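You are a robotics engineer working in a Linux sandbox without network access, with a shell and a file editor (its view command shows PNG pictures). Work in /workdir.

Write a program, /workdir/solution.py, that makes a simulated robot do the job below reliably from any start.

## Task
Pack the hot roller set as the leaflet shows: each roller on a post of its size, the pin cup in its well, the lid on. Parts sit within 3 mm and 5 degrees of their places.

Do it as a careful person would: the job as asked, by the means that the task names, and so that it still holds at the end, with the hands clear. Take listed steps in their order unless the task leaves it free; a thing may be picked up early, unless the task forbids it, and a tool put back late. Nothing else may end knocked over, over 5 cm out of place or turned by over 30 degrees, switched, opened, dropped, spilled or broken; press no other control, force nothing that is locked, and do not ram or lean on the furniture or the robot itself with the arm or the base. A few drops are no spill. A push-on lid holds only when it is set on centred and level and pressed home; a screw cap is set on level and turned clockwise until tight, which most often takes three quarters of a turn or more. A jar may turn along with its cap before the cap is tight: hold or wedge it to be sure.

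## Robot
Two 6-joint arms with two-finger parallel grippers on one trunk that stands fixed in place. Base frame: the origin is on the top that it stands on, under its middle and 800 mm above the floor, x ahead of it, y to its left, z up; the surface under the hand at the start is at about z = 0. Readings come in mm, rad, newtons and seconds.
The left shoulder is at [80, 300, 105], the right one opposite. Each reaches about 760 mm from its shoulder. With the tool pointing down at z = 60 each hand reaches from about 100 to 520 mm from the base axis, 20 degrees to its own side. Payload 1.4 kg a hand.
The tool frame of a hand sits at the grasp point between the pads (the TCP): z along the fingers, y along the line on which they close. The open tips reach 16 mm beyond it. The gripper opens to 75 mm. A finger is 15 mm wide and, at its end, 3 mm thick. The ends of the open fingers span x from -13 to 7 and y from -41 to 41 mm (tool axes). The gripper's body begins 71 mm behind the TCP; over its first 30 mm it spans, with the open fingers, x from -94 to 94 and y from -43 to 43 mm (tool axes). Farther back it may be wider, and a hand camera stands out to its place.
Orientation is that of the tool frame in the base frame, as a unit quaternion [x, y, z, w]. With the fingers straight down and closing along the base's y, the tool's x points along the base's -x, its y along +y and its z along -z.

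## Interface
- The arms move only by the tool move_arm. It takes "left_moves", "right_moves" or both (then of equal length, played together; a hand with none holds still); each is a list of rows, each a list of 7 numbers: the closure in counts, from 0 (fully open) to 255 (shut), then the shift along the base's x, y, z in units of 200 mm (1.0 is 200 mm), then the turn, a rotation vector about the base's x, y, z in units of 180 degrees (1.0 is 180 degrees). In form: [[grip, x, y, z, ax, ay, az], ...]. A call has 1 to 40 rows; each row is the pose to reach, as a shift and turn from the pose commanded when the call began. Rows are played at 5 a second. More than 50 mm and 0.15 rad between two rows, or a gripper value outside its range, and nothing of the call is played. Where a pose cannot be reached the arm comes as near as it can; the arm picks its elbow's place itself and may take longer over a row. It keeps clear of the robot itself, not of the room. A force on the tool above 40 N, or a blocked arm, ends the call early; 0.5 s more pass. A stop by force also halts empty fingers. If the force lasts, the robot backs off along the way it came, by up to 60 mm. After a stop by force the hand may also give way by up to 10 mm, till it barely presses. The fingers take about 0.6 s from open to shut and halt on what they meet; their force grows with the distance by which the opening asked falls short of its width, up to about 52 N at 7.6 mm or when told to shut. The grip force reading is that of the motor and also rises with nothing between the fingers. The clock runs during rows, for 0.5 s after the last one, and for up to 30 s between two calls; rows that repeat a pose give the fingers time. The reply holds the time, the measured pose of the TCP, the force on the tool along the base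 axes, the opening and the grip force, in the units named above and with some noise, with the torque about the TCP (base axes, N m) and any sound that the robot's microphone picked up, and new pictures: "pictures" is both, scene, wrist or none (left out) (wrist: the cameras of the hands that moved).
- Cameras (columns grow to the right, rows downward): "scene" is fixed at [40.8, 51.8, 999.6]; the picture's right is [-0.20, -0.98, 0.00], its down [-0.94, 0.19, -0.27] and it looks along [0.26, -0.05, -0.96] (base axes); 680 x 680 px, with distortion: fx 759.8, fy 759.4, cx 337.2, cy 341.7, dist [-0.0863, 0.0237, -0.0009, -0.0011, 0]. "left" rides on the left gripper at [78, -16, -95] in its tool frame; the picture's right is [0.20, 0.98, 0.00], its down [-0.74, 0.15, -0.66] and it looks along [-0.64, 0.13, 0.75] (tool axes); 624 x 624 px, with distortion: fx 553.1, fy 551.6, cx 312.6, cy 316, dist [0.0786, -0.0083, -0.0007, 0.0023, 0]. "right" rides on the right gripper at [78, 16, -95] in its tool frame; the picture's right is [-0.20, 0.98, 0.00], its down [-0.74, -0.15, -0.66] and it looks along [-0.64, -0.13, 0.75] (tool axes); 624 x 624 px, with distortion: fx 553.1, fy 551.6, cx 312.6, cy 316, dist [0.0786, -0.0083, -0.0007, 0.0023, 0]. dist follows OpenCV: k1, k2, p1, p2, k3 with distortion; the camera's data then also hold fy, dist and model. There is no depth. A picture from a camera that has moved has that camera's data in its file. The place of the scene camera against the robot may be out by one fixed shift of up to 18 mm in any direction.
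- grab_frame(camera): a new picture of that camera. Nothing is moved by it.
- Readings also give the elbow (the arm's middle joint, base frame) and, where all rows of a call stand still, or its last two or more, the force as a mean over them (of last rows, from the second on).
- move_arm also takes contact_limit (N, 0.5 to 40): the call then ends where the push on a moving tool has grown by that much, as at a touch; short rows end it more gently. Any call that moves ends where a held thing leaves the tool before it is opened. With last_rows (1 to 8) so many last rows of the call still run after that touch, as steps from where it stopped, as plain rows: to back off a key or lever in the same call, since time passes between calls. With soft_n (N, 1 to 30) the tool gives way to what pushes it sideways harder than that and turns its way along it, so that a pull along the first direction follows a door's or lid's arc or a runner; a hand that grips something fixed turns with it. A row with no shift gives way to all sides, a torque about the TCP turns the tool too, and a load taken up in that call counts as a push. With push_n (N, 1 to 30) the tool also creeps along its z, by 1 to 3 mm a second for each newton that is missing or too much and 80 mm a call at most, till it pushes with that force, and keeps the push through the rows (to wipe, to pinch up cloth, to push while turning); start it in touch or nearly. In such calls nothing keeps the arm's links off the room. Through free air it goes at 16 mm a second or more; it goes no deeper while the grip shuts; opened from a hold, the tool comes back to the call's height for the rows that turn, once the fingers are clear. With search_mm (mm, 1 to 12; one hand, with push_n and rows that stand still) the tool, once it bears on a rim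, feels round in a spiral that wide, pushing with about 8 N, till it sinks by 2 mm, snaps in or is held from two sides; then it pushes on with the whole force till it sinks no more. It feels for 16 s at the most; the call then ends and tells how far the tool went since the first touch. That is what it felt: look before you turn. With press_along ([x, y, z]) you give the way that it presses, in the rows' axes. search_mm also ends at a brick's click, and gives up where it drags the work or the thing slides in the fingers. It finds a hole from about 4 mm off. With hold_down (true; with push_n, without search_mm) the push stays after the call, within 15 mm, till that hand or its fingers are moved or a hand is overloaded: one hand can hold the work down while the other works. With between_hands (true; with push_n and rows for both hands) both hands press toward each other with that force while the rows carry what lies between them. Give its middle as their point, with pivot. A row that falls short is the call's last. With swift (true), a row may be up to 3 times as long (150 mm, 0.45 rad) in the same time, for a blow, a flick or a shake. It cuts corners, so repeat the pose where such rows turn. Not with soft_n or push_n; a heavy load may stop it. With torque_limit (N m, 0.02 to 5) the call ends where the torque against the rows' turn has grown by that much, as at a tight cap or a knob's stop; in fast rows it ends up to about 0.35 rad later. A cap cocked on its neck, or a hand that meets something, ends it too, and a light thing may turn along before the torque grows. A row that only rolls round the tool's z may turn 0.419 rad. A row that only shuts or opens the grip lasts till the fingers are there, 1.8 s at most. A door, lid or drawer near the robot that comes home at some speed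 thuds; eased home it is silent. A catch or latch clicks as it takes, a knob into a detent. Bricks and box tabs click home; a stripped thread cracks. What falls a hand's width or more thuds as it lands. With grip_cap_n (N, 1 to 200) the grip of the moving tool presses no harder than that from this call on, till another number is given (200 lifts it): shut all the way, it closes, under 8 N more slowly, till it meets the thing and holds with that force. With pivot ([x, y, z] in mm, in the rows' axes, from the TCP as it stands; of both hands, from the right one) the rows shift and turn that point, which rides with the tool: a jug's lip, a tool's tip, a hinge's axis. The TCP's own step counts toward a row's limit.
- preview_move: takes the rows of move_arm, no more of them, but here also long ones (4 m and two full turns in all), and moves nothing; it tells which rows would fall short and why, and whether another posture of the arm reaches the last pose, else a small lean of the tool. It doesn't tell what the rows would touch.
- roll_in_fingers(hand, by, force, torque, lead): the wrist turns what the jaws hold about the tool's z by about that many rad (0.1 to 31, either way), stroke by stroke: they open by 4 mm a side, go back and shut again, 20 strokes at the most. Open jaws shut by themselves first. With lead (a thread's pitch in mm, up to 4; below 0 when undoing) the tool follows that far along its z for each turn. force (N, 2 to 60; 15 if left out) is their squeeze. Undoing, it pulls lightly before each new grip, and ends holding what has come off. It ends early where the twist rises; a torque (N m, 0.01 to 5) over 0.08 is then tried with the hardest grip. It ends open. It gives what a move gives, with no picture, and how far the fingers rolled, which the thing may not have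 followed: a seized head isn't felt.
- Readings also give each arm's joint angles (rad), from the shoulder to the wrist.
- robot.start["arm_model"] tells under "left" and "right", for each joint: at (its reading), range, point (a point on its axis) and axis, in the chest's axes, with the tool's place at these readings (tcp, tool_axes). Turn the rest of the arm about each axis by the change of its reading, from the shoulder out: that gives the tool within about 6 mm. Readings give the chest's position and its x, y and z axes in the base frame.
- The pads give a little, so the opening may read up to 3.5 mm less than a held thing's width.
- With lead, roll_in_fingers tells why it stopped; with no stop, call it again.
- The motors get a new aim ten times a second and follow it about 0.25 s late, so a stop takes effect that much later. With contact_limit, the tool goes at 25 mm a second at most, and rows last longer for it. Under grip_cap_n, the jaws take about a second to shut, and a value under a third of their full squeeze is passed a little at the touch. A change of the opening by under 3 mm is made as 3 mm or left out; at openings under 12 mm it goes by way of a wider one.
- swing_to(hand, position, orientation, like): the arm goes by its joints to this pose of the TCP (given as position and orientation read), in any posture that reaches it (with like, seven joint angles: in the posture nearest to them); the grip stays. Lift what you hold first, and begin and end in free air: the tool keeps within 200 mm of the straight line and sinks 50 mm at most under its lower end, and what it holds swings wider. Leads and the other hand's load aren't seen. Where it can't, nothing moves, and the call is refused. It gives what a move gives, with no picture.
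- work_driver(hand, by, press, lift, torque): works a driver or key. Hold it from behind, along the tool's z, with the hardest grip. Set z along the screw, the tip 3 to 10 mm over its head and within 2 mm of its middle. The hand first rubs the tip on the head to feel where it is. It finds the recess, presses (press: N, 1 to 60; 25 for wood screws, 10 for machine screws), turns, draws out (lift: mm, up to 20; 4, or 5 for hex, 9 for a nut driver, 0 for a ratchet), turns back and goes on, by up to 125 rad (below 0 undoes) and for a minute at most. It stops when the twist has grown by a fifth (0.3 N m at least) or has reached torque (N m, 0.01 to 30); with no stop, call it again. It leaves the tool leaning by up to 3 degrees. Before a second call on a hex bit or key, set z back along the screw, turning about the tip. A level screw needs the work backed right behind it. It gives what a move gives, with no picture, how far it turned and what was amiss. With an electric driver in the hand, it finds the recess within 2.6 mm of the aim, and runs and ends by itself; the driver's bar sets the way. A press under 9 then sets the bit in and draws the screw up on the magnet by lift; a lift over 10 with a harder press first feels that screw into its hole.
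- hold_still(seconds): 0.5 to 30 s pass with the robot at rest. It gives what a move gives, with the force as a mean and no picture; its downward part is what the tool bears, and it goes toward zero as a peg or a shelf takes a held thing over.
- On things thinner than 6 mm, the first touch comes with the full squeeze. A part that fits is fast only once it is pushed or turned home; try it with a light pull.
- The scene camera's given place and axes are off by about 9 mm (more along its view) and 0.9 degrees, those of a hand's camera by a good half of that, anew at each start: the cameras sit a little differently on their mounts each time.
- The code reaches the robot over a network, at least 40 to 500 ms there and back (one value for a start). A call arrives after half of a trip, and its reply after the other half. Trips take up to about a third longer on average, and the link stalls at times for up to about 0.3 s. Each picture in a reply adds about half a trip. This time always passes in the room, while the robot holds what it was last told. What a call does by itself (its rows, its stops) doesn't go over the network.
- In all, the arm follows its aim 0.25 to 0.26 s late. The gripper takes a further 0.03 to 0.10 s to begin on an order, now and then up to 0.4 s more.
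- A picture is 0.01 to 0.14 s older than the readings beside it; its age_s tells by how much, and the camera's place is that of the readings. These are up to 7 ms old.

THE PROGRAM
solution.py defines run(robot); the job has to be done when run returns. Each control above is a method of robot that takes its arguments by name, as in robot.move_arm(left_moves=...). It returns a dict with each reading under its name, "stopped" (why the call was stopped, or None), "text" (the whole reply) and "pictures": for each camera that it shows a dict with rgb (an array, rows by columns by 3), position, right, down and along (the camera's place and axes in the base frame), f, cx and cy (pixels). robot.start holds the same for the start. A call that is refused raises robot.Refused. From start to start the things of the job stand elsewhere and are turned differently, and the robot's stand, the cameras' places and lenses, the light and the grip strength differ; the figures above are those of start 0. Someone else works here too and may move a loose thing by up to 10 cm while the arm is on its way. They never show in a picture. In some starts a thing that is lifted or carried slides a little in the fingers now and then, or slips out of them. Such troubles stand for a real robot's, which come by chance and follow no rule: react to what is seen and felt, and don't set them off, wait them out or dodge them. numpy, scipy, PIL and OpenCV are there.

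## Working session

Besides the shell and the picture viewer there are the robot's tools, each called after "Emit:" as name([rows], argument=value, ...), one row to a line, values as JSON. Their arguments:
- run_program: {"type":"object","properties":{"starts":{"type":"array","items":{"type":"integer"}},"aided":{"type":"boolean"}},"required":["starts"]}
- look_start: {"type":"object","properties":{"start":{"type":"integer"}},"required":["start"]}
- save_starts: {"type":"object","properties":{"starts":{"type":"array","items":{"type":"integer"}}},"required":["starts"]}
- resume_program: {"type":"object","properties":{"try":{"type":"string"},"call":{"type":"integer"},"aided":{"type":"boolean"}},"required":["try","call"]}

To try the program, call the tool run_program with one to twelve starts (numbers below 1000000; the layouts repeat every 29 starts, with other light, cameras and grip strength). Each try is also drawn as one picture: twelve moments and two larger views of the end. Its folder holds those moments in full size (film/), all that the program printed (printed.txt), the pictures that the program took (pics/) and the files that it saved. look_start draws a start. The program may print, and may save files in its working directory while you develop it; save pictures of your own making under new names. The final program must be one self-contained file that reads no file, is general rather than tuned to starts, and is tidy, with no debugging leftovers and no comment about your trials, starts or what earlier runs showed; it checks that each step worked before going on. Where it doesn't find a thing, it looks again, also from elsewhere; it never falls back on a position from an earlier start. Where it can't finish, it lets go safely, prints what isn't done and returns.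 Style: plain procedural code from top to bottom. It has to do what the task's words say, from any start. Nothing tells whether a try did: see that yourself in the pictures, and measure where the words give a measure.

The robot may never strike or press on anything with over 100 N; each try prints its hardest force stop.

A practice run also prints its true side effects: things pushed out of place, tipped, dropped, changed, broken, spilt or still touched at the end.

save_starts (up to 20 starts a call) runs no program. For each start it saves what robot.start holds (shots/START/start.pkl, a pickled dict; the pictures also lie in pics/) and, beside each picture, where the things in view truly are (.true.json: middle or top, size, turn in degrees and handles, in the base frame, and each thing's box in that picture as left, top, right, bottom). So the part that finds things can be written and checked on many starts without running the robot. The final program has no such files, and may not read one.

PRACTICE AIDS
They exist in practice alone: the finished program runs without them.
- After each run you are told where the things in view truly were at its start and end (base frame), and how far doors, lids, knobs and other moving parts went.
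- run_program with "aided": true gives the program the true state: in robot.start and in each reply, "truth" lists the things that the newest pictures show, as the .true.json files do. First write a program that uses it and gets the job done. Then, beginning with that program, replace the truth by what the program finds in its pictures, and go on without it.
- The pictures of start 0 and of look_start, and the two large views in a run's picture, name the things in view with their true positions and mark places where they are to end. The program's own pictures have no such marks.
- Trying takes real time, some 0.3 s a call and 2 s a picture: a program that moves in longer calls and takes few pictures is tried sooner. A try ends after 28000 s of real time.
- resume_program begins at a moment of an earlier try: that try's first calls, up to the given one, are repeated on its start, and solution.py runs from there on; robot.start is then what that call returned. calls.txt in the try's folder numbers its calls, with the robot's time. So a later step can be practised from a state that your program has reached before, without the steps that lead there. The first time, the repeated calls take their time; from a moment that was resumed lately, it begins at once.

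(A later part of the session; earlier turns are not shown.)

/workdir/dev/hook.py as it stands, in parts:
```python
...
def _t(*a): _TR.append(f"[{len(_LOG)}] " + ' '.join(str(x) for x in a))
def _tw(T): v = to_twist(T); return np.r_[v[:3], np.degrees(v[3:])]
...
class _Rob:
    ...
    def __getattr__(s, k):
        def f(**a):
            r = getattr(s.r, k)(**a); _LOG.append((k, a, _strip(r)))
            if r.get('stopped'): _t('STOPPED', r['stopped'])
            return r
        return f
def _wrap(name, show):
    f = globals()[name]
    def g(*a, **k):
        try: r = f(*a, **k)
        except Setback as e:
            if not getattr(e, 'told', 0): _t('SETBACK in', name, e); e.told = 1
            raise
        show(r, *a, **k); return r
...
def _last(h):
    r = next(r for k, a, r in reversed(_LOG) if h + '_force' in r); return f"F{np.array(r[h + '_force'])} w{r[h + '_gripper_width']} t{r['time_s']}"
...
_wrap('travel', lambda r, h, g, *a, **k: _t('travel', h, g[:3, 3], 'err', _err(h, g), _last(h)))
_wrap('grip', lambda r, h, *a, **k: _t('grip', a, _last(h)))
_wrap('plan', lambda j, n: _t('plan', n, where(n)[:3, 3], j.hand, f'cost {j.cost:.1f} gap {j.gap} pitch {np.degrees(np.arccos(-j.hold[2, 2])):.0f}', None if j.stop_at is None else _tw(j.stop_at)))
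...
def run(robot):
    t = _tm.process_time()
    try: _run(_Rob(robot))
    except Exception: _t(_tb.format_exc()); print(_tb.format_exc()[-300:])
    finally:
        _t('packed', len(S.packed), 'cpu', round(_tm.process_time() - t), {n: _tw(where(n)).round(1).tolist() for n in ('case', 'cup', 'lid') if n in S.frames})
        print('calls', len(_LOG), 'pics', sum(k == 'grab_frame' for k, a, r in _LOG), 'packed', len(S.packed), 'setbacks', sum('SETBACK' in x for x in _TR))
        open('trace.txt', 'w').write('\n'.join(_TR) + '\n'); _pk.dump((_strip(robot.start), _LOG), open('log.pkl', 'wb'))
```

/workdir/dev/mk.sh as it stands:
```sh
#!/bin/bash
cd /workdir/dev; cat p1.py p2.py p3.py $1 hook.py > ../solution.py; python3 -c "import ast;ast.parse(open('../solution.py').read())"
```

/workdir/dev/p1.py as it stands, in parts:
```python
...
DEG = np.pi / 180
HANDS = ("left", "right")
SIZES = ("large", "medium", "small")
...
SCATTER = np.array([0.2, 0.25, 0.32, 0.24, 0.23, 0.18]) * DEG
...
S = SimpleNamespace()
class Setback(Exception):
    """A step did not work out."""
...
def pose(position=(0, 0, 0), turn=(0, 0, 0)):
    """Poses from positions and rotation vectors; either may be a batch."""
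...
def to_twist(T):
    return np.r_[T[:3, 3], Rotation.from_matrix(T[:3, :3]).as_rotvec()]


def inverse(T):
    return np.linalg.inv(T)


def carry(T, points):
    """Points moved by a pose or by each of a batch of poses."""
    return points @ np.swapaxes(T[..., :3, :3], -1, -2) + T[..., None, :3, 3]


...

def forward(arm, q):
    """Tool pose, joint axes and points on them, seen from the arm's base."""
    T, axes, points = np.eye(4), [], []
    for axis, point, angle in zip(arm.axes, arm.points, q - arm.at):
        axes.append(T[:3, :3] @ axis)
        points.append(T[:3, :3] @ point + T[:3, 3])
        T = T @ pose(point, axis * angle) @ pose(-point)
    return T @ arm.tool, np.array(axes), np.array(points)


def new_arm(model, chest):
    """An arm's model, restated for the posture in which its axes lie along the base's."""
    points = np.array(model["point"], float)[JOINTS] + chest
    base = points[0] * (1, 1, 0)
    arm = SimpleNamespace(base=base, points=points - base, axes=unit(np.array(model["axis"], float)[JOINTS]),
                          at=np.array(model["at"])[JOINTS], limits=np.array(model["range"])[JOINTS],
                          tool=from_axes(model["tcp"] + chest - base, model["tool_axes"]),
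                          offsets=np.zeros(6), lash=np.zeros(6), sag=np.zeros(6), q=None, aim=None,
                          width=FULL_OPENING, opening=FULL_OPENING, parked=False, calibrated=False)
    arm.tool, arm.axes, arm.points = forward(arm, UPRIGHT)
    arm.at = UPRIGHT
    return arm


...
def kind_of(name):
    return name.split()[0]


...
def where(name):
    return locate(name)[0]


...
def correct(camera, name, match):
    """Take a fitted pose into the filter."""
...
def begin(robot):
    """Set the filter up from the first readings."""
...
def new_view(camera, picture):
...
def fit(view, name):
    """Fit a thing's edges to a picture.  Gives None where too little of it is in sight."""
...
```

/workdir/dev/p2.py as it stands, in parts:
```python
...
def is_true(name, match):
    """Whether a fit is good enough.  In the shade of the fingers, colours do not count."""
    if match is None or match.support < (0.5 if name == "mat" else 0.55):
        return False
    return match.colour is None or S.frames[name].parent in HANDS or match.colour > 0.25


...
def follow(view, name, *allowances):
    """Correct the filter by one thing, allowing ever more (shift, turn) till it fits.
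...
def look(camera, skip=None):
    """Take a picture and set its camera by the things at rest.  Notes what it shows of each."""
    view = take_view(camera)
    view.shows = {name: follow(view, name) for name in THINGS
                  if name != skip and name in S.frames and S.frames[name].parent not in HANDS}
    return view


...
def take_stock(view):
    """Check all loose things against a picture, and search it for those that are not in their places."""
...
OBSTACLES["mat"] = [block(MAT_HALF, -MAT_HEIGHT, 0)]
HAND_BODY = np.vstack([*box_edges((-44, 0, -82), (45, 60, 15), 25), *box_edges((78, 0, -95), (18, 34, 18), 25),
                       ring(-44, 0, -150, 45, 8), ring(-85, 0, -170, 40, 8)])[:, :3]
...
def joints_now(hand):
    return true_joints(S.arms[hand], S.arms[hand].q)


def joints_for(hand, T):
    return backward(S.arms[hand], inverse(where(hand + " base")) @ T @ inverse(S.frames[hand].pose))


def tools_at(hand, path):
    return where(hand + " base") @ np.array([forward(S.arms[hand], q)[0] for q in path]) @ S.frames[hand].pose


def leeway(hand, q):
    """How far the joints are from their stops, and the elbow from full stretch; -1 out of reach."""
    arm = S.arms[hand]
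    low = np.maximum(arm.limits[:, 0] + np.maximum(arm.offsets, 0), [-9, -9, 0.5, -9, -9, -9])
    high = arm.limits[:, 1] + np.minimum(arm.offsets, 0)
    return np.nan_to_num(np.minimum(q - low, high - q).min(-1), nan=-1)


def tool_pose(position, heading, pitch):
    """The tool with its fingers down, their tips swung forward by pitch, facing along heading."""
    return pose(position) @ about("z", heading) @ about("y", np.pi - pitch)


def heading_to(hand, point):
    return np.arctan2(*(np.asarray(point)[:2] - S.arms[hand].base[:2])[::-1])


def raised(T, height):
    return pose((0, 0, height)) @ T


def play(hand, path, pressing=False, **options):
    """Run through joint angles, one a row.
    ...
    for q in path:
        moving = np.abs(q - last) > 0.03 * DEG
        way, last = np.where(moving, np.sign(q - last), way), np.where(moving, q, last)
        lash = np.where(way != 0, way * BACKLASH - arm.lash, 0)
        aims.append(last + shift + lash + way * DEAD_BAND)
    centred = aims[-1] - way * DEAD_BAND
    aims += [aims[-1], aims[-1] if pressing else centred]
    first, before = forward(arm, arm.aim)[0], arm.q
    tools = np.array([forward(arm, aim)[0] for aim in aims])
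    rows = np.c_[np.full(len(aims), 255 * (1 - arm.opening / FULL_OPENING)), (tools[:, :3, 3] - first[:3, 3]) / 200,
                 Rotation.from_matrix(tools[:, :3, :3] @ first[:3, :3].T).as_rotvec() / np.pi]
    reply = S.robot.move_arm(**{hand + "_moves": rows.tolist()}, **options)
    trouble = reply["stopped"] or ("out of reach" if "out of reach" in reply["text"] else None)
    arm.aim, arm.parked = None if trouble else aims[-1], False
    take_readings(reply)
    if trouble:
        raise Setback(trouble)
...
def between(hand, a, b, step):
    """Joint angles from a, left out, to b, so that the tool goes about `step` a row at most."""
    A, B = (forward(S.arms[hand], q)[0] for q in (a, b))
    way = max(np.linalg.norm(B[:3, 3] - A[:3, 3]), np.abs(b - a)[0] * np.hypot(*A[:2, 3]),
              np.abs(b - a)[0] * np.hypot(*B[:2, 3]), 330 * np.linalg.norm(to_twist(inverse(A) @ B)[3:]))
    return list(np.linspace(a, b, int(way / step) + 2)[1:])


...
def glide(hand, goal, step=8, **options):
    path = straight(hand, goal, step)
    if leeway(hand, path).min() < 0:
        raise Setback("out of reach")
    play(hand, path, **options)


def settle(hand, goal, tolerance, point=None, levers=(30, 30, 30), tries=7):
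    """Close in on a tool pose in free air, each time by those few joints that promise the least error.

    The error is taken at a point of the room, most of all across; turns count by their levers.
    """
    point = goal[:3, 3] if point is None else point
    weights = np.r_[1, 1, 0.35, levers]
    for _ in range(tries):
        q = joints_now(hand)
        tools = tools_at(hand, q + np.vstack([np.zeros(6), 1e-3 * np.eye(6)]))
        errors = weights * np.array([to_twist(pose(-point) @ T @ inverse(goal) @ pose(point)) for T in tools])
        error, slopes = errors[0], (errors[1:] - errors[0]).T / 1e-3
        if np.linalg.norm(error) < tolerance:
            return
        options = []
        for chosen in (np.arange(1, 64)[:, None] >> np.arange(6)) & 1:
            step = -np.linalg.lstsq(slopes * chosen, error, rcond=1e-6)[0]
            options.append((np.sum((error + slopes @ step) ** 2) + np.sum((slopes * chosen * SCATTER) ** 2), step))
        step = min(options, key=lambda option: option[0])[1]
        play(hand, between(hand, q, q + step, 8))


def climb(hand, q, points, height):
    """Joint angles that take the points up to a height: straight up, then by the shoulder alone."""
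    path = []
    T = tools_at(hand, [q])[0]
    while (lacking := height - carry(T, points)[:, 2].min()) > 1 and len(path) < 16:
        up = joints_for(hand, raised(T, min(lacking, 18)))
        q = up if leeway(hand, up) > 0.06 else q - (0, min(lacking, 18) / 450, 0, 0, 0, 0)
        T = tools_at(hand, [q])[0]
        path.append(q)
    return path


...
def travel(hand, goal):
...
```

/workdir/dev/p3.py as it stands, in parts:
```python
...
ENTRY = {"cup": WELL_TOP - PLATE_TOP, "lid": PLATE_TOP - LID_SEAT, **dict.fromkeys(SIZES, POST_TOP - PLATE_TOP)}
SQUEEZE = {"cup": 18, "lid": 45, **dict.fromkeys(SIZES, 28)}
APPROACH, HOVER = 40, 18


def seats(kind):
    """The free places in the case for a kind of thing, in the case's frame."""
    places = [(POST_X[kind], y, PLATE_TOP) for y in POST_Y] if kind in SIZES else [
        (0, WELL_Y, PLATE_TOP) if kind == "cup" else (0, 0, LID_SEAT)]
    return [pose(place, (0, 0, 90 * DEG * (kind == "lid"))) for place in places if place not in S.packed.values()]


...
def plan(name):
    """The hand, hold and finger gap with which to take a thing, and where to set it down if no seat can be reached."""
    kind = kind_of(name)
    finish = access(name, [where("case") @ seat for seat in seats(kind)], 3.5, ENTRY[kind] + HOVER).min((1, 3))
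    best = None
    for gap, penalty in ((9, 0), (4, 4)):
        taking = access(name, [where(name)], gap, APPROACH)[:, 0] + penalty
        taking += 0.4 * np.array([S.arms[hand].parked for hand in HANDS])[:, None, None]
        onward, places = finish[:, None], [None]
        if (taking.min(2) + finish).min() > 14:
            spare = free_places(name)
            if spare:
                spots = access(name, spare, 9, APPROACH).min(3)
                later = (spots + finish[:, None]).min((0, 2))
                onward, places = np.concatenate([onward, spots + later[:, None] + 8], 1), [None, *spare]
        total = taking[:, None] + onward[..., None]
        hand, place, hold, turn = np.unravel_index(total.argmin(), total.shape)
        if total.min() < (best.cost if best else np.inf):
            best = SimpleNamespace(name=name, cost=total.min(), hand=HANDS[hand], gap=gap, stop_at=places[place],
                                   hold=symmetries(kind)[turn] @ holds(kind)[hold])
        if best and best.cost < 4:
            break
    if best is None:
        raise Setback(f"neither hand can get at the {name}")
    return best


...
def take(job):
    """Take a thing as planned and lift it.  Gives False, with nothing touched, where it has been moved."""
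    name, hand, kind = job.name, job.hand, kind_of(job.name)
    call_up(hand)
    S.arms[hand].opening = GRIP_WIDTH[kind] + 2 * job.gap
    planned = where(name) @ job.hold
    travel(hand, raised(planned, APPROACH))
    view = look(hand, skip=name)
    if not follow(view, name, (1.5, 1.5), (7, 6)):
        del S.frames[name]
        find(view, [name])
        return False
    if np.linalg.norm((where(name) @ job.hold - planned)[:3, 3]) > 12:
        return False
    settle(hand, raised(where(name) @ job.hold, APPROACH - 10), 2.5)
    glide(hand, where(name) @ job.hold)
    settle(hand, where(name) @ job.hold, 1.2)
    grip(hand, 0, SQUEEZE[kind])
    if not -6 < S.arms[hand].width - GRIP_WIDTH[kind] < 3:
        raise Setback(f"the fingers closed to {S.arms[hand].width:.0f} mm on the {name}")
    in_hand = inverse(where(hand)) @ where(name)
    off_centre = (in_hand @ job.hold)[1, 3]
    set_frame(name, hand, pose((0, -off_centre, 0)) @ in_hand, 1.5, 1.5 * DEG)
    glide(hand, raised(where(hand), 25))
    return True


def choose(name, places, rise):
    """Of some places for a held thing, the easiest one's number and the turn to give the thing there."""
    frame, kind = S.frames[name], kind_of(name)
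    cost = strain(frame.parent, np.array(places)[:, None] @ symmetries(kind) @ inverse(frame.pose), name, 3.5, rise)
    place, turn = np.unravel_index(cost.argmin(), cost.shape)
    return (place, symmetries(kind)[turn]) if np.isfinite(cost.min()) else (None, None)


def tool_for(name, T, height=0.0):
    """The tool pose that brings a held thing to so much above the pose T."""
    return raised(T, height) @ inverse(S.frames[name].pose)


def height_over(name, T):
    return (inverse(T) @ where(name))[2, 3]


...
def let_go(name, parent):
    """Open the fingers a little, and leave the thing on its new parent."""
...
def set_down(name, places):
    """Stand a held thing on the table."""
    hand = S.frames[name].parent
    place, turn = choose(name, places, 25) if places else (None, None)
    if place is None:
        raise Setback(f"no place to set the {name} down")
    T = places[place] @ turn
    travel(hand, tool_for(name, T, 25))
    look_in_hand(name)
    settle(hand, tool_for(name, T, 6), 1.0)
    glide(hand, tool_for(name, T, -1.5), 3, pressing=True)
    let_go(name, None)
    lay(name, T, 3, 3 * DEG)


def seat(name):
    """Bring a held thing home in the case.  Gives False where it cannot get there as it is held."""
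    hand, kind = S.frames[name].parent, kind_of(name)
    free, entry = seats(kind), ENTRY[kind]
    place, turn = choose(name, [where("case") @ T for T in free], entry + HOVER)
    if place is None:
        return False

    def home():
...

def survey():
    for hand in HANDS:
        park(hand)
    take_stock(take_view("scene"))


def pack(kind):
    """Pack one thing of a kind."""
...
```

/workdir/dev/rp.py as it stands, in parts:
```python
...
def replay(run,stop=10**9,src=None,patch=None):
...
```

```bash
cd /workdir/dev; python3 - <<'E'
s=open('p1.py').read()
a=s.index('def forward('); b=s.index('def new_arm(')
s=s[:a]+'''def forward(arm, q):
    """Tool pose, joint axes and points on them, seen from the arm's base; q may be a batch."""
    T, axes, points = pose(np.zeros(np.shape(q)[:-1] + (3,))), [], []
    for axis, point, angle in zip(arm.axes, arm.points, np.moveaxis(q - arm.at, -1, 0)):
        axes.append(T[..., :3, :3] @ axis)
        points.append(T[..., :3, :3] @ point + T[..., :3, 3])
        T = T @ pose(point, np.multiply.outer(angle, axis)) @ pose(-point)
    return T @ arm.tool, np.array(axes), np.array(points)


'''+s[b:]
open('p1.py','w').write(s)
s=open('p2.py').read()
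a=s.index('def tools_at('); b=s.index('def tool_pose(')
s=s[:a]+'''def tools_at(hand, path):
    return where(hand + " base") @ forward(S.arms[hand], np.array(path))[0] @ S.frames[hand].pose


def from_link(points, a, b):
    """Distances of points from the stretch between a and b."""
    along = np.clip(((points - a) * (b - a)).sum(-1) / ((b - a) ** 2).sum(-1), 0, 1)
    return np.linalg.norm(points - a - along[..., None] * (b - a), axis=-1)


def leeway(hand, q):
    """How far an arm is from its joints' stops, from full stretch and from meeting itself; -1 out of reach."""
    arm = S.arms[hand]
    low = np.maximum(arm.limits[:, 0] + np.maximum(arm.offsets, 0), [-9, -9, 0.5, -9, -9, -9])
    high = arm.limits[:, 1] + np.minimum(arm.offsets, 0)
    tool, _, points = forward(arm, np.nan_to_num(q - arm.offsets))
    centres, shoulder, elbow = carry(tool, HAND_SPHERES[:, :3]), points[1, ..., None, :], points[2, ..., None, :]
    room = np.minimum(from_link(centres, shoulder, elbow), from_link(centres, shoulder, shoulder * (1, 1, 0)))
    margins = np.concatenate([q - low, high - q, (room - HAND_SPHERES[:, 3]) / 130], -1)
    return np.nan_to_num(margins.min(-1), nan=-1)


'''+s[b:]
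s=s.replace('''HAND_BODY = np''','''HAND_SPHERES = np.array([(93, 0, -113, 54), (-20, 0, -83, 113), (0, 45, 0, 52), (0, -45, 0, 52)], float)
HAND_BODY = np''')
s=s.replace("tools = np.array([forward(arm, aim)[0] for aim in aims])","tools = forward(arm, np.array(aims))[0]")
a=s.index('def settle('); b=s.index('def climb(')
s=s[:a]+'''def settle(hand, goal, tolerance, point=None, levers=(30, 30, 30)):
    """Close in on a tool pose in free air, each time by those few joints that promise the least error.

    The error is taken at a point of the room, most of all across; turns count by their levers.
    """
    point = goal[:3, 3] if point is None else point
    weights = np.r_[1, 1, 0.3, levers]
    for _ in range(8):
        q = joints_now(hand)
        tools = tools_at(hand, q + np.vstack([np.zeros(6), 1e-3 * np.eye(6)]))
        errors = weights * np.array([to_twist(pose(-point) @ T @ inverse(goal) @ pose(point)) for T in tools])
        error, slopes = errors[0], (errors[1:] - errors[0]).T / 1e-3
        if np.linalg.norm(error) < tolerance:
            return
        options = []
        for chosen in (np.arange(1, 64)[:, None] >> np.arange(6)) & 1:
            step = -np.linalg.lstsq(slopes * chosen, error, rcond=1e-6)[0]
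            left = np.linalg.norm(error + slopes @ step)
            options.append((left > 0.7 * tolerance, left ** 2 + np.sum((slopes * chosen * SCATTER) ** 2), step))
        play(hand, between(hand, q, q + min(options, key=lambda option: option[:2])[2], 8))


'''+s[b:]
open('p2.py','w').write(s)

s=open('p3.py').read()
s=s.replace('''APPROACH, HOVER = 40, 18
''','''HOVER = {"cup": 36, "lid": 88, **dict.fromkeys(SIZES, 66)}
LEVERS = {"cup": (20, 20, 30), "lid": (45, 45, 110), **dict.fromkeys(SIZES, (22, 22, 5))}
APPROACH = 40
''')
s=s.replace("3.5, ENTRY[kind] + HOVER).min","3.5, HOVER[kind]).min")
s=s.replace('''    settle(hand, raised(where(name) @ job.hold, APPROACH - 10), 2.5)
    glide(hand, where(name) @ job.hold)
    settle(hand, where(name) @ job.hold, 1.2)
''','''    settle(hand, raised(where(name) @ job.hold, APPROACH - 5), job.gap / 2.5)
    glide(hand, where(name) @ job.hold)
    settle(hand, where(name) @ job.hold, 1.5)
''')
s=s.replace("settle(hand, tool_for(name, T, 6), 1.0)","glide(hand, tool_for(name, T, 6))")
a=s.index('def seat('); b=s.index('def survey(')
s=s[:a]+'''def dip(name, home, depth):
    """Lower a held thing towards its home, through the first millimetres by the shoulder alone."""
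    hand, q = S.frames[name].parent, joints_now(hand := S.frames[name].parent)
    shoulder = np.eye(6)[1]
    sink = height_over(name, home) - (inverse(home) @ tools_at(hand, [q + 0.01 * shoulder])[0] @ S.frames[name].pose)[2, 3]
    entered = ENTRY[kind_of(name)] - 3
    path = np.linspace(q, q + shoulder * 0.01 * (height_over(name, home) - entered) / sink, 4)[1:]
    deep = joints_for(hand, tool_for(name, home, ENTRY[kind_of(name)] - depth))
    play(hand, [*path, *between(hand, path[-1], deep, 3)], pressing=True)


def seat(name):
    """Bring a held thing home in the case.  Gives False where it cannot get there as it is held."""
    hand, kind = S.frames[name].parent, kind_of(name)
    free, entry = seats(kind), ENTRY[kind]
    place, turn = choose(name, [where("case") @ T for T in free], HOVER[kind])
    if place is None:
        return False

    def home():
        return where("case") @ free[place] @ turn

    travel(hand, tool_for(name, home(), HOVER[kind]))
    look_in_hand(name)
    for _ in range(4):
        glide(hand, tool_for(name, home(), entry + 5))
        look_in_hand(name)
        settle(hand, tool_for(name, home(), entry + 3), 0.8, raised(home(), entry)[:3, 3], LEVERS[kind])
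        dip(name, home(), 10)
        if height_over(name, home()) < entry - 5:
            break
    else:
        raise Setback(f"the {name} does not go in")
    glide(hand, tool_for(name, home(), -2), 6, pressing=True)
    let_go(name, "case")
    view = look(hand, skip=name)
    seen = follow(view, name, (1, 1), (4, 3))
    miss = to_twist(inverse(home()) @ where(name))
    if not seen or np.linalg.norm(miss[:3]) > 3 or np.linalg.norm(miss[3:5]) > 4 * DEG:
        raise Setback(f"the {name} does not sit right")
    S.packed[name] = tuple(free[place][:3, 3])
    return True


'''+s[b:]
s=s.replace("hand, q = S.frames[name].parent, joints_now(hand := S.frames[name].parent)\n    shoulder = np.eye(6)[1]","hand = S.frames[name].parent\n    q, shoulder = joints_now(hand), np.eye(6)[1]")
open('p3.py','w').write(s)
s=open('hook.py').read()
s=s.replace("_wrap('grip',","""def _sh_settle(r, h, g, tol, point=None, *a):
    p = g[:3, 3] if point is None else point
    _t('  settle', 'err', _tw(pose(-p) @ where(h) @ inverse(g) @ pose(p)), 'sag', np.degrees(S.arms[h].sag), _last(h))
_wrap('settle', _sh_settle)
_wrap('dip', lambda r, n, home, d: _t('  DIP', _tw(inverse(home) @ where(n)), _last(S.frames[n].parent)))
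_wrap('grip',""")
s=s.replace("            if r.get('stopped'): _t('STOPPED', r['stopped'])\n","""            if r.get('stopped'): _t('STOPPED', r['stopped'])
            for l in r['text'].split('\\n'):
                if k != 'preview_move' and not l.startswith(('time_s', 'left_', 'right_', 'chest', 'taken')) and 'joints allow' not in l: _t('TEXT', l[:200])
""")
s=s.replace("print(_tb.format_exc()[-300:])","print(_tb.format_exc()[-90:])")
open('hook.py','w').write(s)
E
cat > x2.py <<'E'

_look_in_hand = look_in_hand
def look_in_hand(name):
    if name == 'lid': look('scene')
    return _look_in_hand(name)
def run(robot):
    begin(robot)
    for hand in HANDS:
        view = new_view(hand, robot.start["pictures"][hand])
        match = fit(view, hand)
        if is_true(hand, match):
            correct(view.camera, hand, match)
    take_stock(new_view("scene", robot.start["pictures"]["scene"]))
    survey()
    pack('cup'); pack('lid')
    survey()
    travel('left', tool_pose((300, 60, 190), -40 * DEG, 15 * DEG))
    for p, h, pt in (((250, -190, 210), 75, 55), ((190, -160, 230), 55, 40)):
        T = tool_pose(p, h * DEG, pt * DEG)
        if leeway('right', joints_for('right', T)) > 0.05:
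            travel('right', T); look('right')
E
./mk.sh x2.py; cat t7.py; python3 t7.py 0 2 1 4 | cut -c1-260
```

```text
exec(open('p1.py').read()); exec(open('p2.py').read()); exec(open('p3.py').read()); exec(open('tu.py').read())
import sys
for i in map(int,sys.argv[1:]):
    s=pickle.load(open(f'../shots/{i}/start.pkl','rb')); tr=json.load(open(glob.glob(f"../shots/{i}/pics/*scene.true.json")[0]))['things']
    begin(SimpleNamespace(start=s)); TT=truth_poses(tr); TT['lid']=TT['case']@pose((0,-265,0))
    for n,T in TT.items(): lay(n,T,1,.01)
    out=[]; t=time.time()
    for k in [kind_of(n) for n in THINGS[2:]]:
        loose=[n for n in S.frames if kind_of(n)==k and n not in S.packed]
        if not loose: continue
        try: j=max((plan(n) for n in loose),key=lambda j:j.cost)
        except Setback as e: out.append(str(e)); continue
        o=f"{k[0]}{j.hand[0].upper()}{np.degrees(np.arcsin((inverse(j.hold))[0,2]*-1)):.0f}/{j.cost:.1f}"
        if j.stop_at is not None:
            lay(j.name,j.stop_at,1,.01); o+=f"via{tw(j.stop_at)[[0,1,5]].round().tolist()}"; j=plan(j.name); o+=f"{j.hand[0].upper()}{j.cost:.1f}"
        for h in HANDS: S.arms[h].parked=h!=j.hand
        set_frame(j.name,j.hand,inverse(j.hold),1,.01); fr=seats(k); p,turn=choose(j.name,[where('case')@T for T in fr],ENTRY[k]+HOVER)
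        set_frame(j.name,'case',fr[p],1,.01); S.packed[j.name]=tuple(fr[p][:3,3]); out.append(o)
    print(i,int(TT['case'][1,3]),f'{time.time()-t:.0f}s',' '.join(out))Traceback (most recent call last):
  File "/workdir/dev/t7.py", line 17, in <module>
    set_frame(j.name,j.hand,inverse(j.hold),1,.01); fr=seats(k); p,turn=choose(j.name,[where('case')@T for T in fr],ENTRY[k]+HOVER)
                                                                                                                    ~~~~~~~~^~~~~~
TypeError: unsupported operand type(s) for +: 'float' and 'dict'
```

```bash
cd /workdir/dev; sed -i 's/ENTRY\[k\]+HOVER)/HOVER[k])/' t7.py; python3 t7.py 0 2 1 4 | cut -c1-260
```

```text
0 -100 3s lL20/1.3 lL25/2.0 lR10/1.0 mL15/1.7 mR15/1.6 mR15/0.9 sL15/1.5 sL20/1.6 sL25/2.4 cR5/3.3 lR30/5.3
2 -150 3s lL20/1.8 lR25/2.4 lR10/0.7 mL20/2.3 mR10/0.9 mR10/0.7 sR20/1.4 sR15/1.0 sR15/1.0 cR-5/1.5 lR35/8.5
1 -150 3s lL20/1.8 lR25/2.4 lR10/0.7 mL20/2.3 mR10/2.3 mR10/0.7 sR20/1.4 sR15/1.0 sR15/1.0 cR0/0.5 lR35/8.5
4 -150 3s lL20/1.9 lR25/2.4 lR10/0.7 mL20/2.3 mR10/0.9 mR10/0.7 sR20/1.4 sR15/1.0 sR15/1.0 cR0/1.5 lR35/8.5
```

Emit:
run_program(starts=[0,2,4])

```text
start 0: the program ran to its end; ended at 41 s after 13 calls; force stops 0; side effects: pin cup is still touched; picture: runs/009_start0/film.png
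truly, at the start (base frame, mm): roller case middle [303.0, -100.0, 52.0], turned -90.0 degrees; large hair roller middle [223.0, 90.0, 36.0], turned -90.0 degrees; large hair roller middle [303.0, 230.0, 36.0], turned -90.0 degrees; large hair roller middle [383.0, 160.0, 36.0], turned -90.0 degrees; medium hair roller middle [223.0, 160.0, 36.0], turned -90.0 degrees; medium hair roller middle [303.0, 90.0, 36.0], turned -90.0 degrees; medium hair roller middle [383.0, 230.0, 36.0], turned -90.0 degrees; small hair roller middle [223.0, 230.0, 36.0], turned -90.0 degrees; small hair roller middle [383.0, 90.0, 36.0], turned -90.0 degrees; small hair roller middle [303.0, 160.0, 36.0], turned -90.0 degrees; pin cup middle [181.0, -30.0, 25.0], turned -180.0 degrees; clear roller lid middle [303.0, -365.0, 58.0], turned -180.0 degrees; grey work mat middle [303.0, -100.0, 3.0], turned -90.0 degrees; roller leaflet middle [567.0, -100.0, 133.0], turned -90.0 degrees
truly, at the end (base frame, mm): roller case middle [303.0, -100.0, 52.0], turned -90.0 degrees; large hair roller middle [223.0, 90.0, 36.0], turned -90.0 degrees; large hair roller middle [303.0, 230.0, 36.0], turned -90.0 degrees; large hair roller middle [383.0, 160.0, 36.0], turned -90.0 degrees; medium hair roller middle [223.0, 160.0, 36.0], turned -90.0 degrees; medium hair roller middle [303.0, 90.0, 36.0], turned -90.0 degrees; medium hair roller middle [383.0, 230.0, 36.0], turned -90.0 degrees; small hair roller middle [223.0, 230.0, 36.0], turned -90.0 degrees; small hair roller middle [383.0, 90.0, 36.0], turned -90.0 degrees; small hair roller middle [303.0, 160.0, 36.0], turned -90.0 degrees; pin cup middle [183.0, -30.0, 25.0], turned -180.0 degrees; clear roller lid middle [303.0, -365.0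, 58.0], turned -180.0 degrees; grey work mat middle [303.0, -100.0, 3.0], turned -90.0 degrees; roller leaflet middle [567.0, -100.0, 133.0], turned -90.0 degrees
.width:.0f} mm on the {name}")
<run_path>.Setback: the fingers closed to 37 mm on the cup

calls 13 pics 5 packed 0 setbacks 1

start 2: the program ran to its end; ended at 50 s after 23 calls; force stops 0; side effects: none; picture: runs/009_start2/film.png
truly, at the start (base frame, mm): roller case middle [303.0, -150.0, 52.0], turned -90.0 degrees; large hair roller middle [223.0, 40.0, 36.0], turned -90.0 degrees; large hair roller middle [303.0, 180.0, 36.0], turned -90.0 degrees; large hair roller middle [383.0, 110.0, 36.0], turned -90.0 degrees; medium hair roller middle [223.0, 110.0, 36.0], turned -90.0 degrees; medium hair roller middle [303.0, 40.0, 36.0], turned -90.0 degrees; medium hair roller middle [383.0, 180.0, 36.0], turned -90.0 degrees; small hair roller middle [223.0, 180.0, 36.0], turned -90.0 degrees; small hair roller middle [383.0, 40.0, 36.0], turned -90.0 degrees; small hair roller middle [303.0, 110.0, 36.0], turned -90.0 degrees; pin cup middle [106.0, 39.0, 20.0], turned -86.0 degrees; clear roller lid middle [303.0, -415.0, 58.0], turned -180.0 degrees; grey work mat middle [303.0, -150.0, 3.0], turned -90.0 degrees; roller leaflet middle [567.0, -150.0, 133.0], turned -90.0 degrees
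truly, at the end (base frame, mm): roller case middle [303.0, -150.0, 52.0], turned -90.0 degrees; large hair roller middle [223.0, 40.0, 36.0], turned -90.0 degrees; large hair roller middle [303.0, 180.0, 36.0], turned -90.0 degrees; large hair roller middle [383.0, 110.0, 36.0], turned -90.0 degrees; medium hair roller middle [223.0, 110.0, 36.0], turned -90.0 degrees; medium hair roller middle [303.0, 40.0, 36.0], turned -90.0 degrees; medium hair roller middle [383.0, 180.0, 36.0], turned -90.0 degrees; small hair roller middle [223.0, 180.0, 36.0], turned -90.0 degrees; small hair roller middle [383.0, 40.0, 36.0], turned -90.0 degrees; small hair roller middle [303.0, 110.0, 36.0], turned -90.0 degrees; pin cup middle [303.0, -234.0, 69.0], turned -90.0 degrees; clear roller lid middle [303.0, -415.0, 58.0], turned -180.0 degrees; grey work mat middle [303.0, -150.0, 3.0], turned -90.0 degrees; roller leaflet middle [567.0, -150.0, 133.0], turned -90.0 degrees
"neither hand can get at the {name}")
<run_path>.Setback: neither hand can get at the lid

calls 23 pics 7 packed 1 setbacks 1

start 4: the program ran to its end; ended at 53 s after 25 calls; force stops 0; side effects: none; picture: runs/009_start4/film.png
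truly, at the start (base frame, mm): roller case middle [303.0, -150.0, 52.0], turned -90.0 degrees; large hair roller middle [223.0, 40.0, 36.0], turned -90.0 degrees; large hair roller middle [303.0, 180.0, 36.0], turned -90.0 degrees; large hair roller middle [383.0, 110.0, 36.0], turned -90.0 degrees; medium hair roller middle [223.0, 110.0, 36.0], turned -90.0 degrees; medium hair roller middle [303.0, 40.0, 36.0], turned -90.0 degrees; medium hair roller middle [383.0, 180.0, 36.0], turned -90.0 degrees; small hair roller middle [223.0, 180.0, 36.0], turned -90.0 degrees; small hair roller middle [383.0, 40.0, 36.0], turned -90.0 degrees; small hair roller middle [303.0, 110.0, 36.0], turned -90.0 degrees; pin cup middle [104.0, -63.0, 20.0], turned -116.0 degrees; clear roller lid middle [303.0, -415.0, 58.0], turned -180.0 degrees; grey work mat middle [303.0, -150.0, 3.0], turned -90.0 degrees; roller leaflet middle [567.0, -150.0, 133.0], turned -90.0 degrees
truly, at the end (base frame, mm): roller case middle [303.0, -150.0, 52.0], turned -90.0 degrees; large hair roller middle [223.0, 40.0, 36.0], turned -90.0 degrees; large hair roller middle [303.0, 180.0, 36.0], turned -90.0 degrees; large hair roller middle [383.0, 110.0, 36.0], turned -90.0 degrees; medium hair roller middle [223.0, 110.0, 36.0], turned -90.0 degrees; medium hair roller middle [303.0, 40.0, 36.0], turned -90.0 degrees; medium hair roller middle [383.0, 180.0, 36.0], turned -90.0 degrees; small hair roller middle [223.0, 180.0, 36.0], turned -90.0 degrees; small hair roller middle [383.0, 40.0, 36.0], turned -90.0 degrees; small hair roller middle [303.0, 110.0, 36.0], turned -90.0 degrees; pin cup middle [303.0, -233.0, 69.0], turned -90.0 degrees; clear roller lid middle [303.0, -415.0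, 58.0], turned -180.0 degrees; grey work mat middle [303.0, -150.0, 3.0], turned -90.0 degrees; roller leaflet middle [567.0, -150.0, 133.0], turned -90.0 degrees
"neither hand can get at the {name}")
<run_path>.Setback: neither hand can get at the lid

calls 25 pics 7 packed 1 setbacks 1
```

```bash
cd /workdir; for s in 0 2 4; do grep -v "^ \|Traceback\|run_path" runs/009_start$s/trace.txt | cut -c1-170 | sed -n '5,$p'; done
```

```text
[3] plan cup [181.8 -32.2   5.2] right cost 2.4 gap 9 pitch 5 None
[4] travel right [ 218.5 -188.   200. ] err [-0.4  0.1  1.3 -0.5 -0.1 -0.3] F[ 0.9 -0.3  1. ] w75.0 t20.6
[5] look right ok ce mt l3 m2 m3 s3 BAD 
[6] travel right [ 289.9 -201.2  180. ] err [-0.8  0.4 -1.4 -0.3  0.6  0.4] F[1.3 1.1 0.8] w75.0 t24.4
[7] look right ok ce mt l1 l2 l3 m2 m3 s2 s3 cp BAD 
[8] travel right [ 253. -117.  165.] err [-1.1 -0.2 -1.2  0.1  0.2 -0.1] F[-1.1 -0.3 -0.7] w75.0 t30.1
[9] look right ok ce mt ld BAD 
[10] travel right [180.8 -30.1  80.7] err [ 0.9 -0.8  0.4  0.2  0.1  0.4] F[-0.8 -0.9  0.1] w52.0 t36.5
[11] look right ok ce mt l1 m1 m2 s1 BAD 
[11] follow cup True cp:130/.79/1.0 None [180.7 -30.6   5.2   0.8   0.5  90.3]
[11]   settle err [ 0.1  1.   7.3 -0.7 -1.2 -0.6] sag [-0.   0.   0.  -0.2 -0.1 -0.1] F[-0.8 -0.9  0.1] w52.0 t36.5
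[12]   glide  [181.2 -30.8  38.2] err [ 0.5  1.3 -1.   0.3  0.   0.1] F[-0.1  0.9 -0.3] w52.0 t39.8
[12]   settle err [ 0.5  1.3 -1.  -0.  -0.2 -0.1] sag [-0.  -0.1  0.  -0.1 -0.2 -0.1] F[-0.1  0.9 -0.3] w52.0 t39.8
[13] grip (0, 18) F[0.1 0.1 0.1] w37.1 t41.2
[13] SETBACK in take the fingers closed to 37 mm on the cup

[13] packed 0 cpu 9 {'case': [303.2, -100.3, 4.8, 0.0, 0.1, 0.0], 'cup': [180.7, -30.6, 5.2, 0.8, 0.5, 90.3], 'lid': [302.5, -365.5, 4.9, -0.1, 0.1, -0.1]}
[3] plan cup [99.3 41.2 -0.6] right cost 4.5 gap 9 pitch 10 None
[4] travel right [ 236.6 -166.5  165. ] err [-0.2  0.5 -0.9 -0.3  0.4 -0. ] F[-0.2 -0.2 -0.7] w75.0 t18.7
[5] look right ok ce mt ld BAD 
[6] travel right [ 256. -197.  165.] err [-0.5 -0.9 -1.   0.1  0.3  0.2] F[-3.2 -1.3 -2.4] w75.0 t22.1
[7] look right ok ce mt BAD 
[8] travel right [99.9 39.4 72.4] err [ 0.6 -0.7  0.8  0.2 -0.4 -0.1] F[2.  2.  0.4] w52.1 t26.0
[9] look right ok mt BAD l1:107/.27/.4
[9] follow cup True cp:143/.59/.9 None [101.5  36.7  -3.9   4.    0.2   3.4]
[10]   settle err [-1.   1.4  1.9 -0.4 -1.5  0.3] sag [ 0.1  0.1 -0.1 -0.  -0.1 -0. ] F[-0.4 -3.1  0.1] w52.1 t27.8
[11]   glide  [101.7  34.3  29. ] err [ 0.6  0.3 -0.2  0.2 -0.2 -0.2] F[0.9 4.2 1.1] w52.1 t29.8
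[11]   settle err [ 0.6  0.3 -0.2 -0.1 -0.2  0.2] sag [ 0.   0.  -0.  -0.1 -0.2  0. ] F[0.9 4.2 1.1] w52.1 t29.8
[12] grip (0, 18) F[ 0.  -1.  -0.3] w35.7 t30.9
[13]   glide  [102.4  35.1  53.8] err [-1.  -0.6 -2.1  0.2  0.1 -0. ] F[ 0.6  1.8 -1. ] w34.0 t32.7
[13] == take cup True
[14] travel right [ 295.9 -237.6  117.3] err [-0.5 -0.6 -1.  -0.  -0.1  0.1] F[-0.2  1.1 -1.5] w34.0 t39.3
[15] look right ok ce mt ld BAD 
[15] follow cup True cp:106/.62/1.0 right [-3.7 -1.  30.3  9.5  2.   0.1]
[16]   glide  [ 296.2 -237.1   95.9] err [ 1.  -0.  -0.2  0.3 -0.1  0.2] F[0.  0.6 0.8] w34.0 t41.4
[17] look right ok ce mt ld BAD 
[17] follow cup True cp:106/.62/1.0 right [-3.8 -1.1 30.5  9.5  2.1  0.1]
[18]   settle err [ 0.4  0.  -0.9 -0.5  0.5  0.2] sag [ 0.   0.  -0.2  0.1 -0.2 -0. ] F[-2.4 -1.7 -0.9] w34.0 t43.0
[19]   DIP [0.5 1.2 1.6 0.4 0.3 0.2] F[2.5 1.6 0. ] w33.8 t45.4
[20]   glide PRESS [ 295.9 -237.4   77.2] err [ 0.3  1.   2.5 -0.4 -0.1 -0. ] F[ 3.5 -0.7  2.6] w33.8 t46.5
[21] grip (40.6,) F[-1.4 -0.1 -0.4] w40.9 t47.7
[23] look right ok ce mt ld BAD 
[23] follow cup True cp:104/.64/1.0 case [ -1.4 -84.1  45.6  -1.2   1.4  -0.3]
[23] == seat cup True
[23] SETBACK in plan neither hand can get at the lid

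[23] packed 1 cpu 10 {'case': [295.1, -152.7, 4.9, 0.1, -0.2, -0.4], 'cup': [293.0, -236.9, 50.4, -1.1, 1.2, -0.6], 'lid': [291.4, -417.6, 5.1, 0.7, -0.0, -0.4]}
[3] plan cup [103.8 -59.4  -0. ] right cost 2.0 gap 9 pitch 0 None
[4] travel right [ 246.7 -170.2  165. ] err [-0.1  0.1 -1.7  0.1  0.4  0.2] F[2.6 0.  0.2] w74.9 t19.1
[5] look right ok ce mt BAD 
[6] travel right [ 267.5 -197.   165. ] err [-0.7 -1.   1.5  0.1 -0.4  0.4] F[-2.8 -0.2 -3.1] w74.9 t22.5
[7] look right ok ce BAD mt:63/.49/-1.0 s3:85/.26/.0
[8] travel right [102.5 -58.   73. ] err [-0.1 -0.6 -1.3  0.5 -0.   0.2] F[-0.6  0.7  0.9] w51.8 t26.9
[9] look right ok ce mt BAD 
[9] follow cup True cp:143/.75/.9 None [103.2 -62.2   0.    0.4  -0.2 153.4]
[10]   settle err [ 0.2  0.  -2.1 -1.9 -0.4  1.2] sag [-0.  -0.1 -0.1 -0.  -0.  -0.2] F[ 0.2  0.1 -0.6] w51.8 t29.0
[11]   glide  [103.3 -62.3  33. ] err [-0.1 -1.  -2.1  0.5 -0.2 -0.1] F[-0.3  0.7 -1. ] w51.8 t31.0
[11]   settle err [-0.1 -1.  -2.1 -0.6  0.1  0.1] sag [-0.  -0.2 -0.1 -0.  -0.  -0.1] F[-0.3  0.7 -1. ] w51.8 t31.0
[12] grip (0, 18) F[-0.4 -0.3  0.7] w34.6 t32.2
[13]   glide  [103.  -63.2  56. ] err [-0.   1.2  1.3 -0.4  0.1 -0. ] F[ 0.9  0.9 -0.4] w33.5 t34.0
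[13] == take cup True
[14] travel right [ 301.5 -234.6  115.8] err [ 0.3 -0.7  0.3  0.2 -0.1 -0.1] F[-2.  -0.4 -2. ] w33.5 t39.9
[15] look right ok ce mt ld BAD 
[15] follow cup True cp:96/.64/.8 right [-0.7  8.  31.1  1.2 -0.5  1.1]
[16]   glide  [ 301.1 -242.4   96.9] err [-1.2 -0.  -0.3  0.2  0.   0.2] F[-1.7  0.1 -0.9] w33.5 t41.9
[17] look right ok ce mt ld BAD 
[17] follow cup True cp:111/.64/.7 right [-0.6  8.4 31.1  1.  -1.4  0.9]
[20]   settle err [-0.3  0.2  1.5  0.4  0.   0. ] sag [-0.1 -0.1 -0.1 -0.  -0.1 -0.1] F[-0.8  0.3 -0.6] w33.5 t45.9
[21]   DIP [-0.4 -1.2  2.6 -0.6  0.1 -0.1] F[2.3 0.5 1.4] w33.5 t48.3
[22]   glide PRESS [ 300.8 -246.2   78.1] err [ 0.5  1.3  2.2 -0.6 -0.1  0. ] F[1.4 0.1 4.7] w33.5 t49.5
[23] grip (40.6,) F[0.1 0.4 0.2] w40.7 t50.6
[25] look right ok ce mt ld BAD 
[25] follow cup True cp:88/.63/.9 case [ -0.3 -83.8  43.1   1.1   0.4 178.9]
[25] == seat cup True
[25] SETBACK in plan neither hand can get at the lid

[25] packed 1 cpu 10 {'case': [301.1, -154.2, 5.0, -0.0, 0.1, -0.4], 'cup': [300.2, -237.9, 48.2, 1.2, 0.4, 178.5], 'lid': [298.2, -419.0, 4.9, 0.7, 0.1, -0.7]}
```

```bash
cd /workdir/dev; cat > u1.py <<'E'
from rp import *
ims=[];lab=[]
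src='/workdir/solution.py' if sys.argv[1]=='-n' else None
for a in sys.argv[1+bool(src):]:
    run,n=a.split(':'); g=replay(run,int(n),src); cam,p=g['LAST']; view=g['new_view'](cam,p)
    ims.append(g['overlay'](view,p['rgb'])); lab.append(a)
    if cam!='scene': print(a,'fingers',g['fmt'](g['fit'](view,cam)),[g['fmt'](m) for n,m in g['_FIT'][:2]],g['tw'](g['S'].frames[cam+' camera'].pose)[:3])
g['sheet'](ims,2 if len(ims)<5 else 3,size=780 if len(ims)<5 else 560,labels=lab)
E
python3 u1.py 009_start2:9 009_start4:9 009_start4:17 009_start2:17 && echo ok
```

```text
009_start2:9 fingers n135 q0.81 c-1.00 ['n124 q0.83 c-1.00', 'n124 q0.82 c-1.00'] [ 82.84  15.63 -99.82]
009_start4:9 fingers n132 q0.20 c-1.00 ['n116 q0.81 c-1.00', 'n122 q0.55 c-1.00'] [ 80.91  24.12 -92.96]
009_start4:17 fingers n85 q0.18 c-1.00 ['n116 q0.81 c-1.00', 'n122 q0.55 c-1.00'] [ 80.86  24.16 -92.96]
009_start2:17 fingers n83 q0.76 c-1.00 ['n124 q0.83 c-1.00', 'n124 q0.82 c-1.00'] [ 82.83  15.63 -99.76]
ok
```

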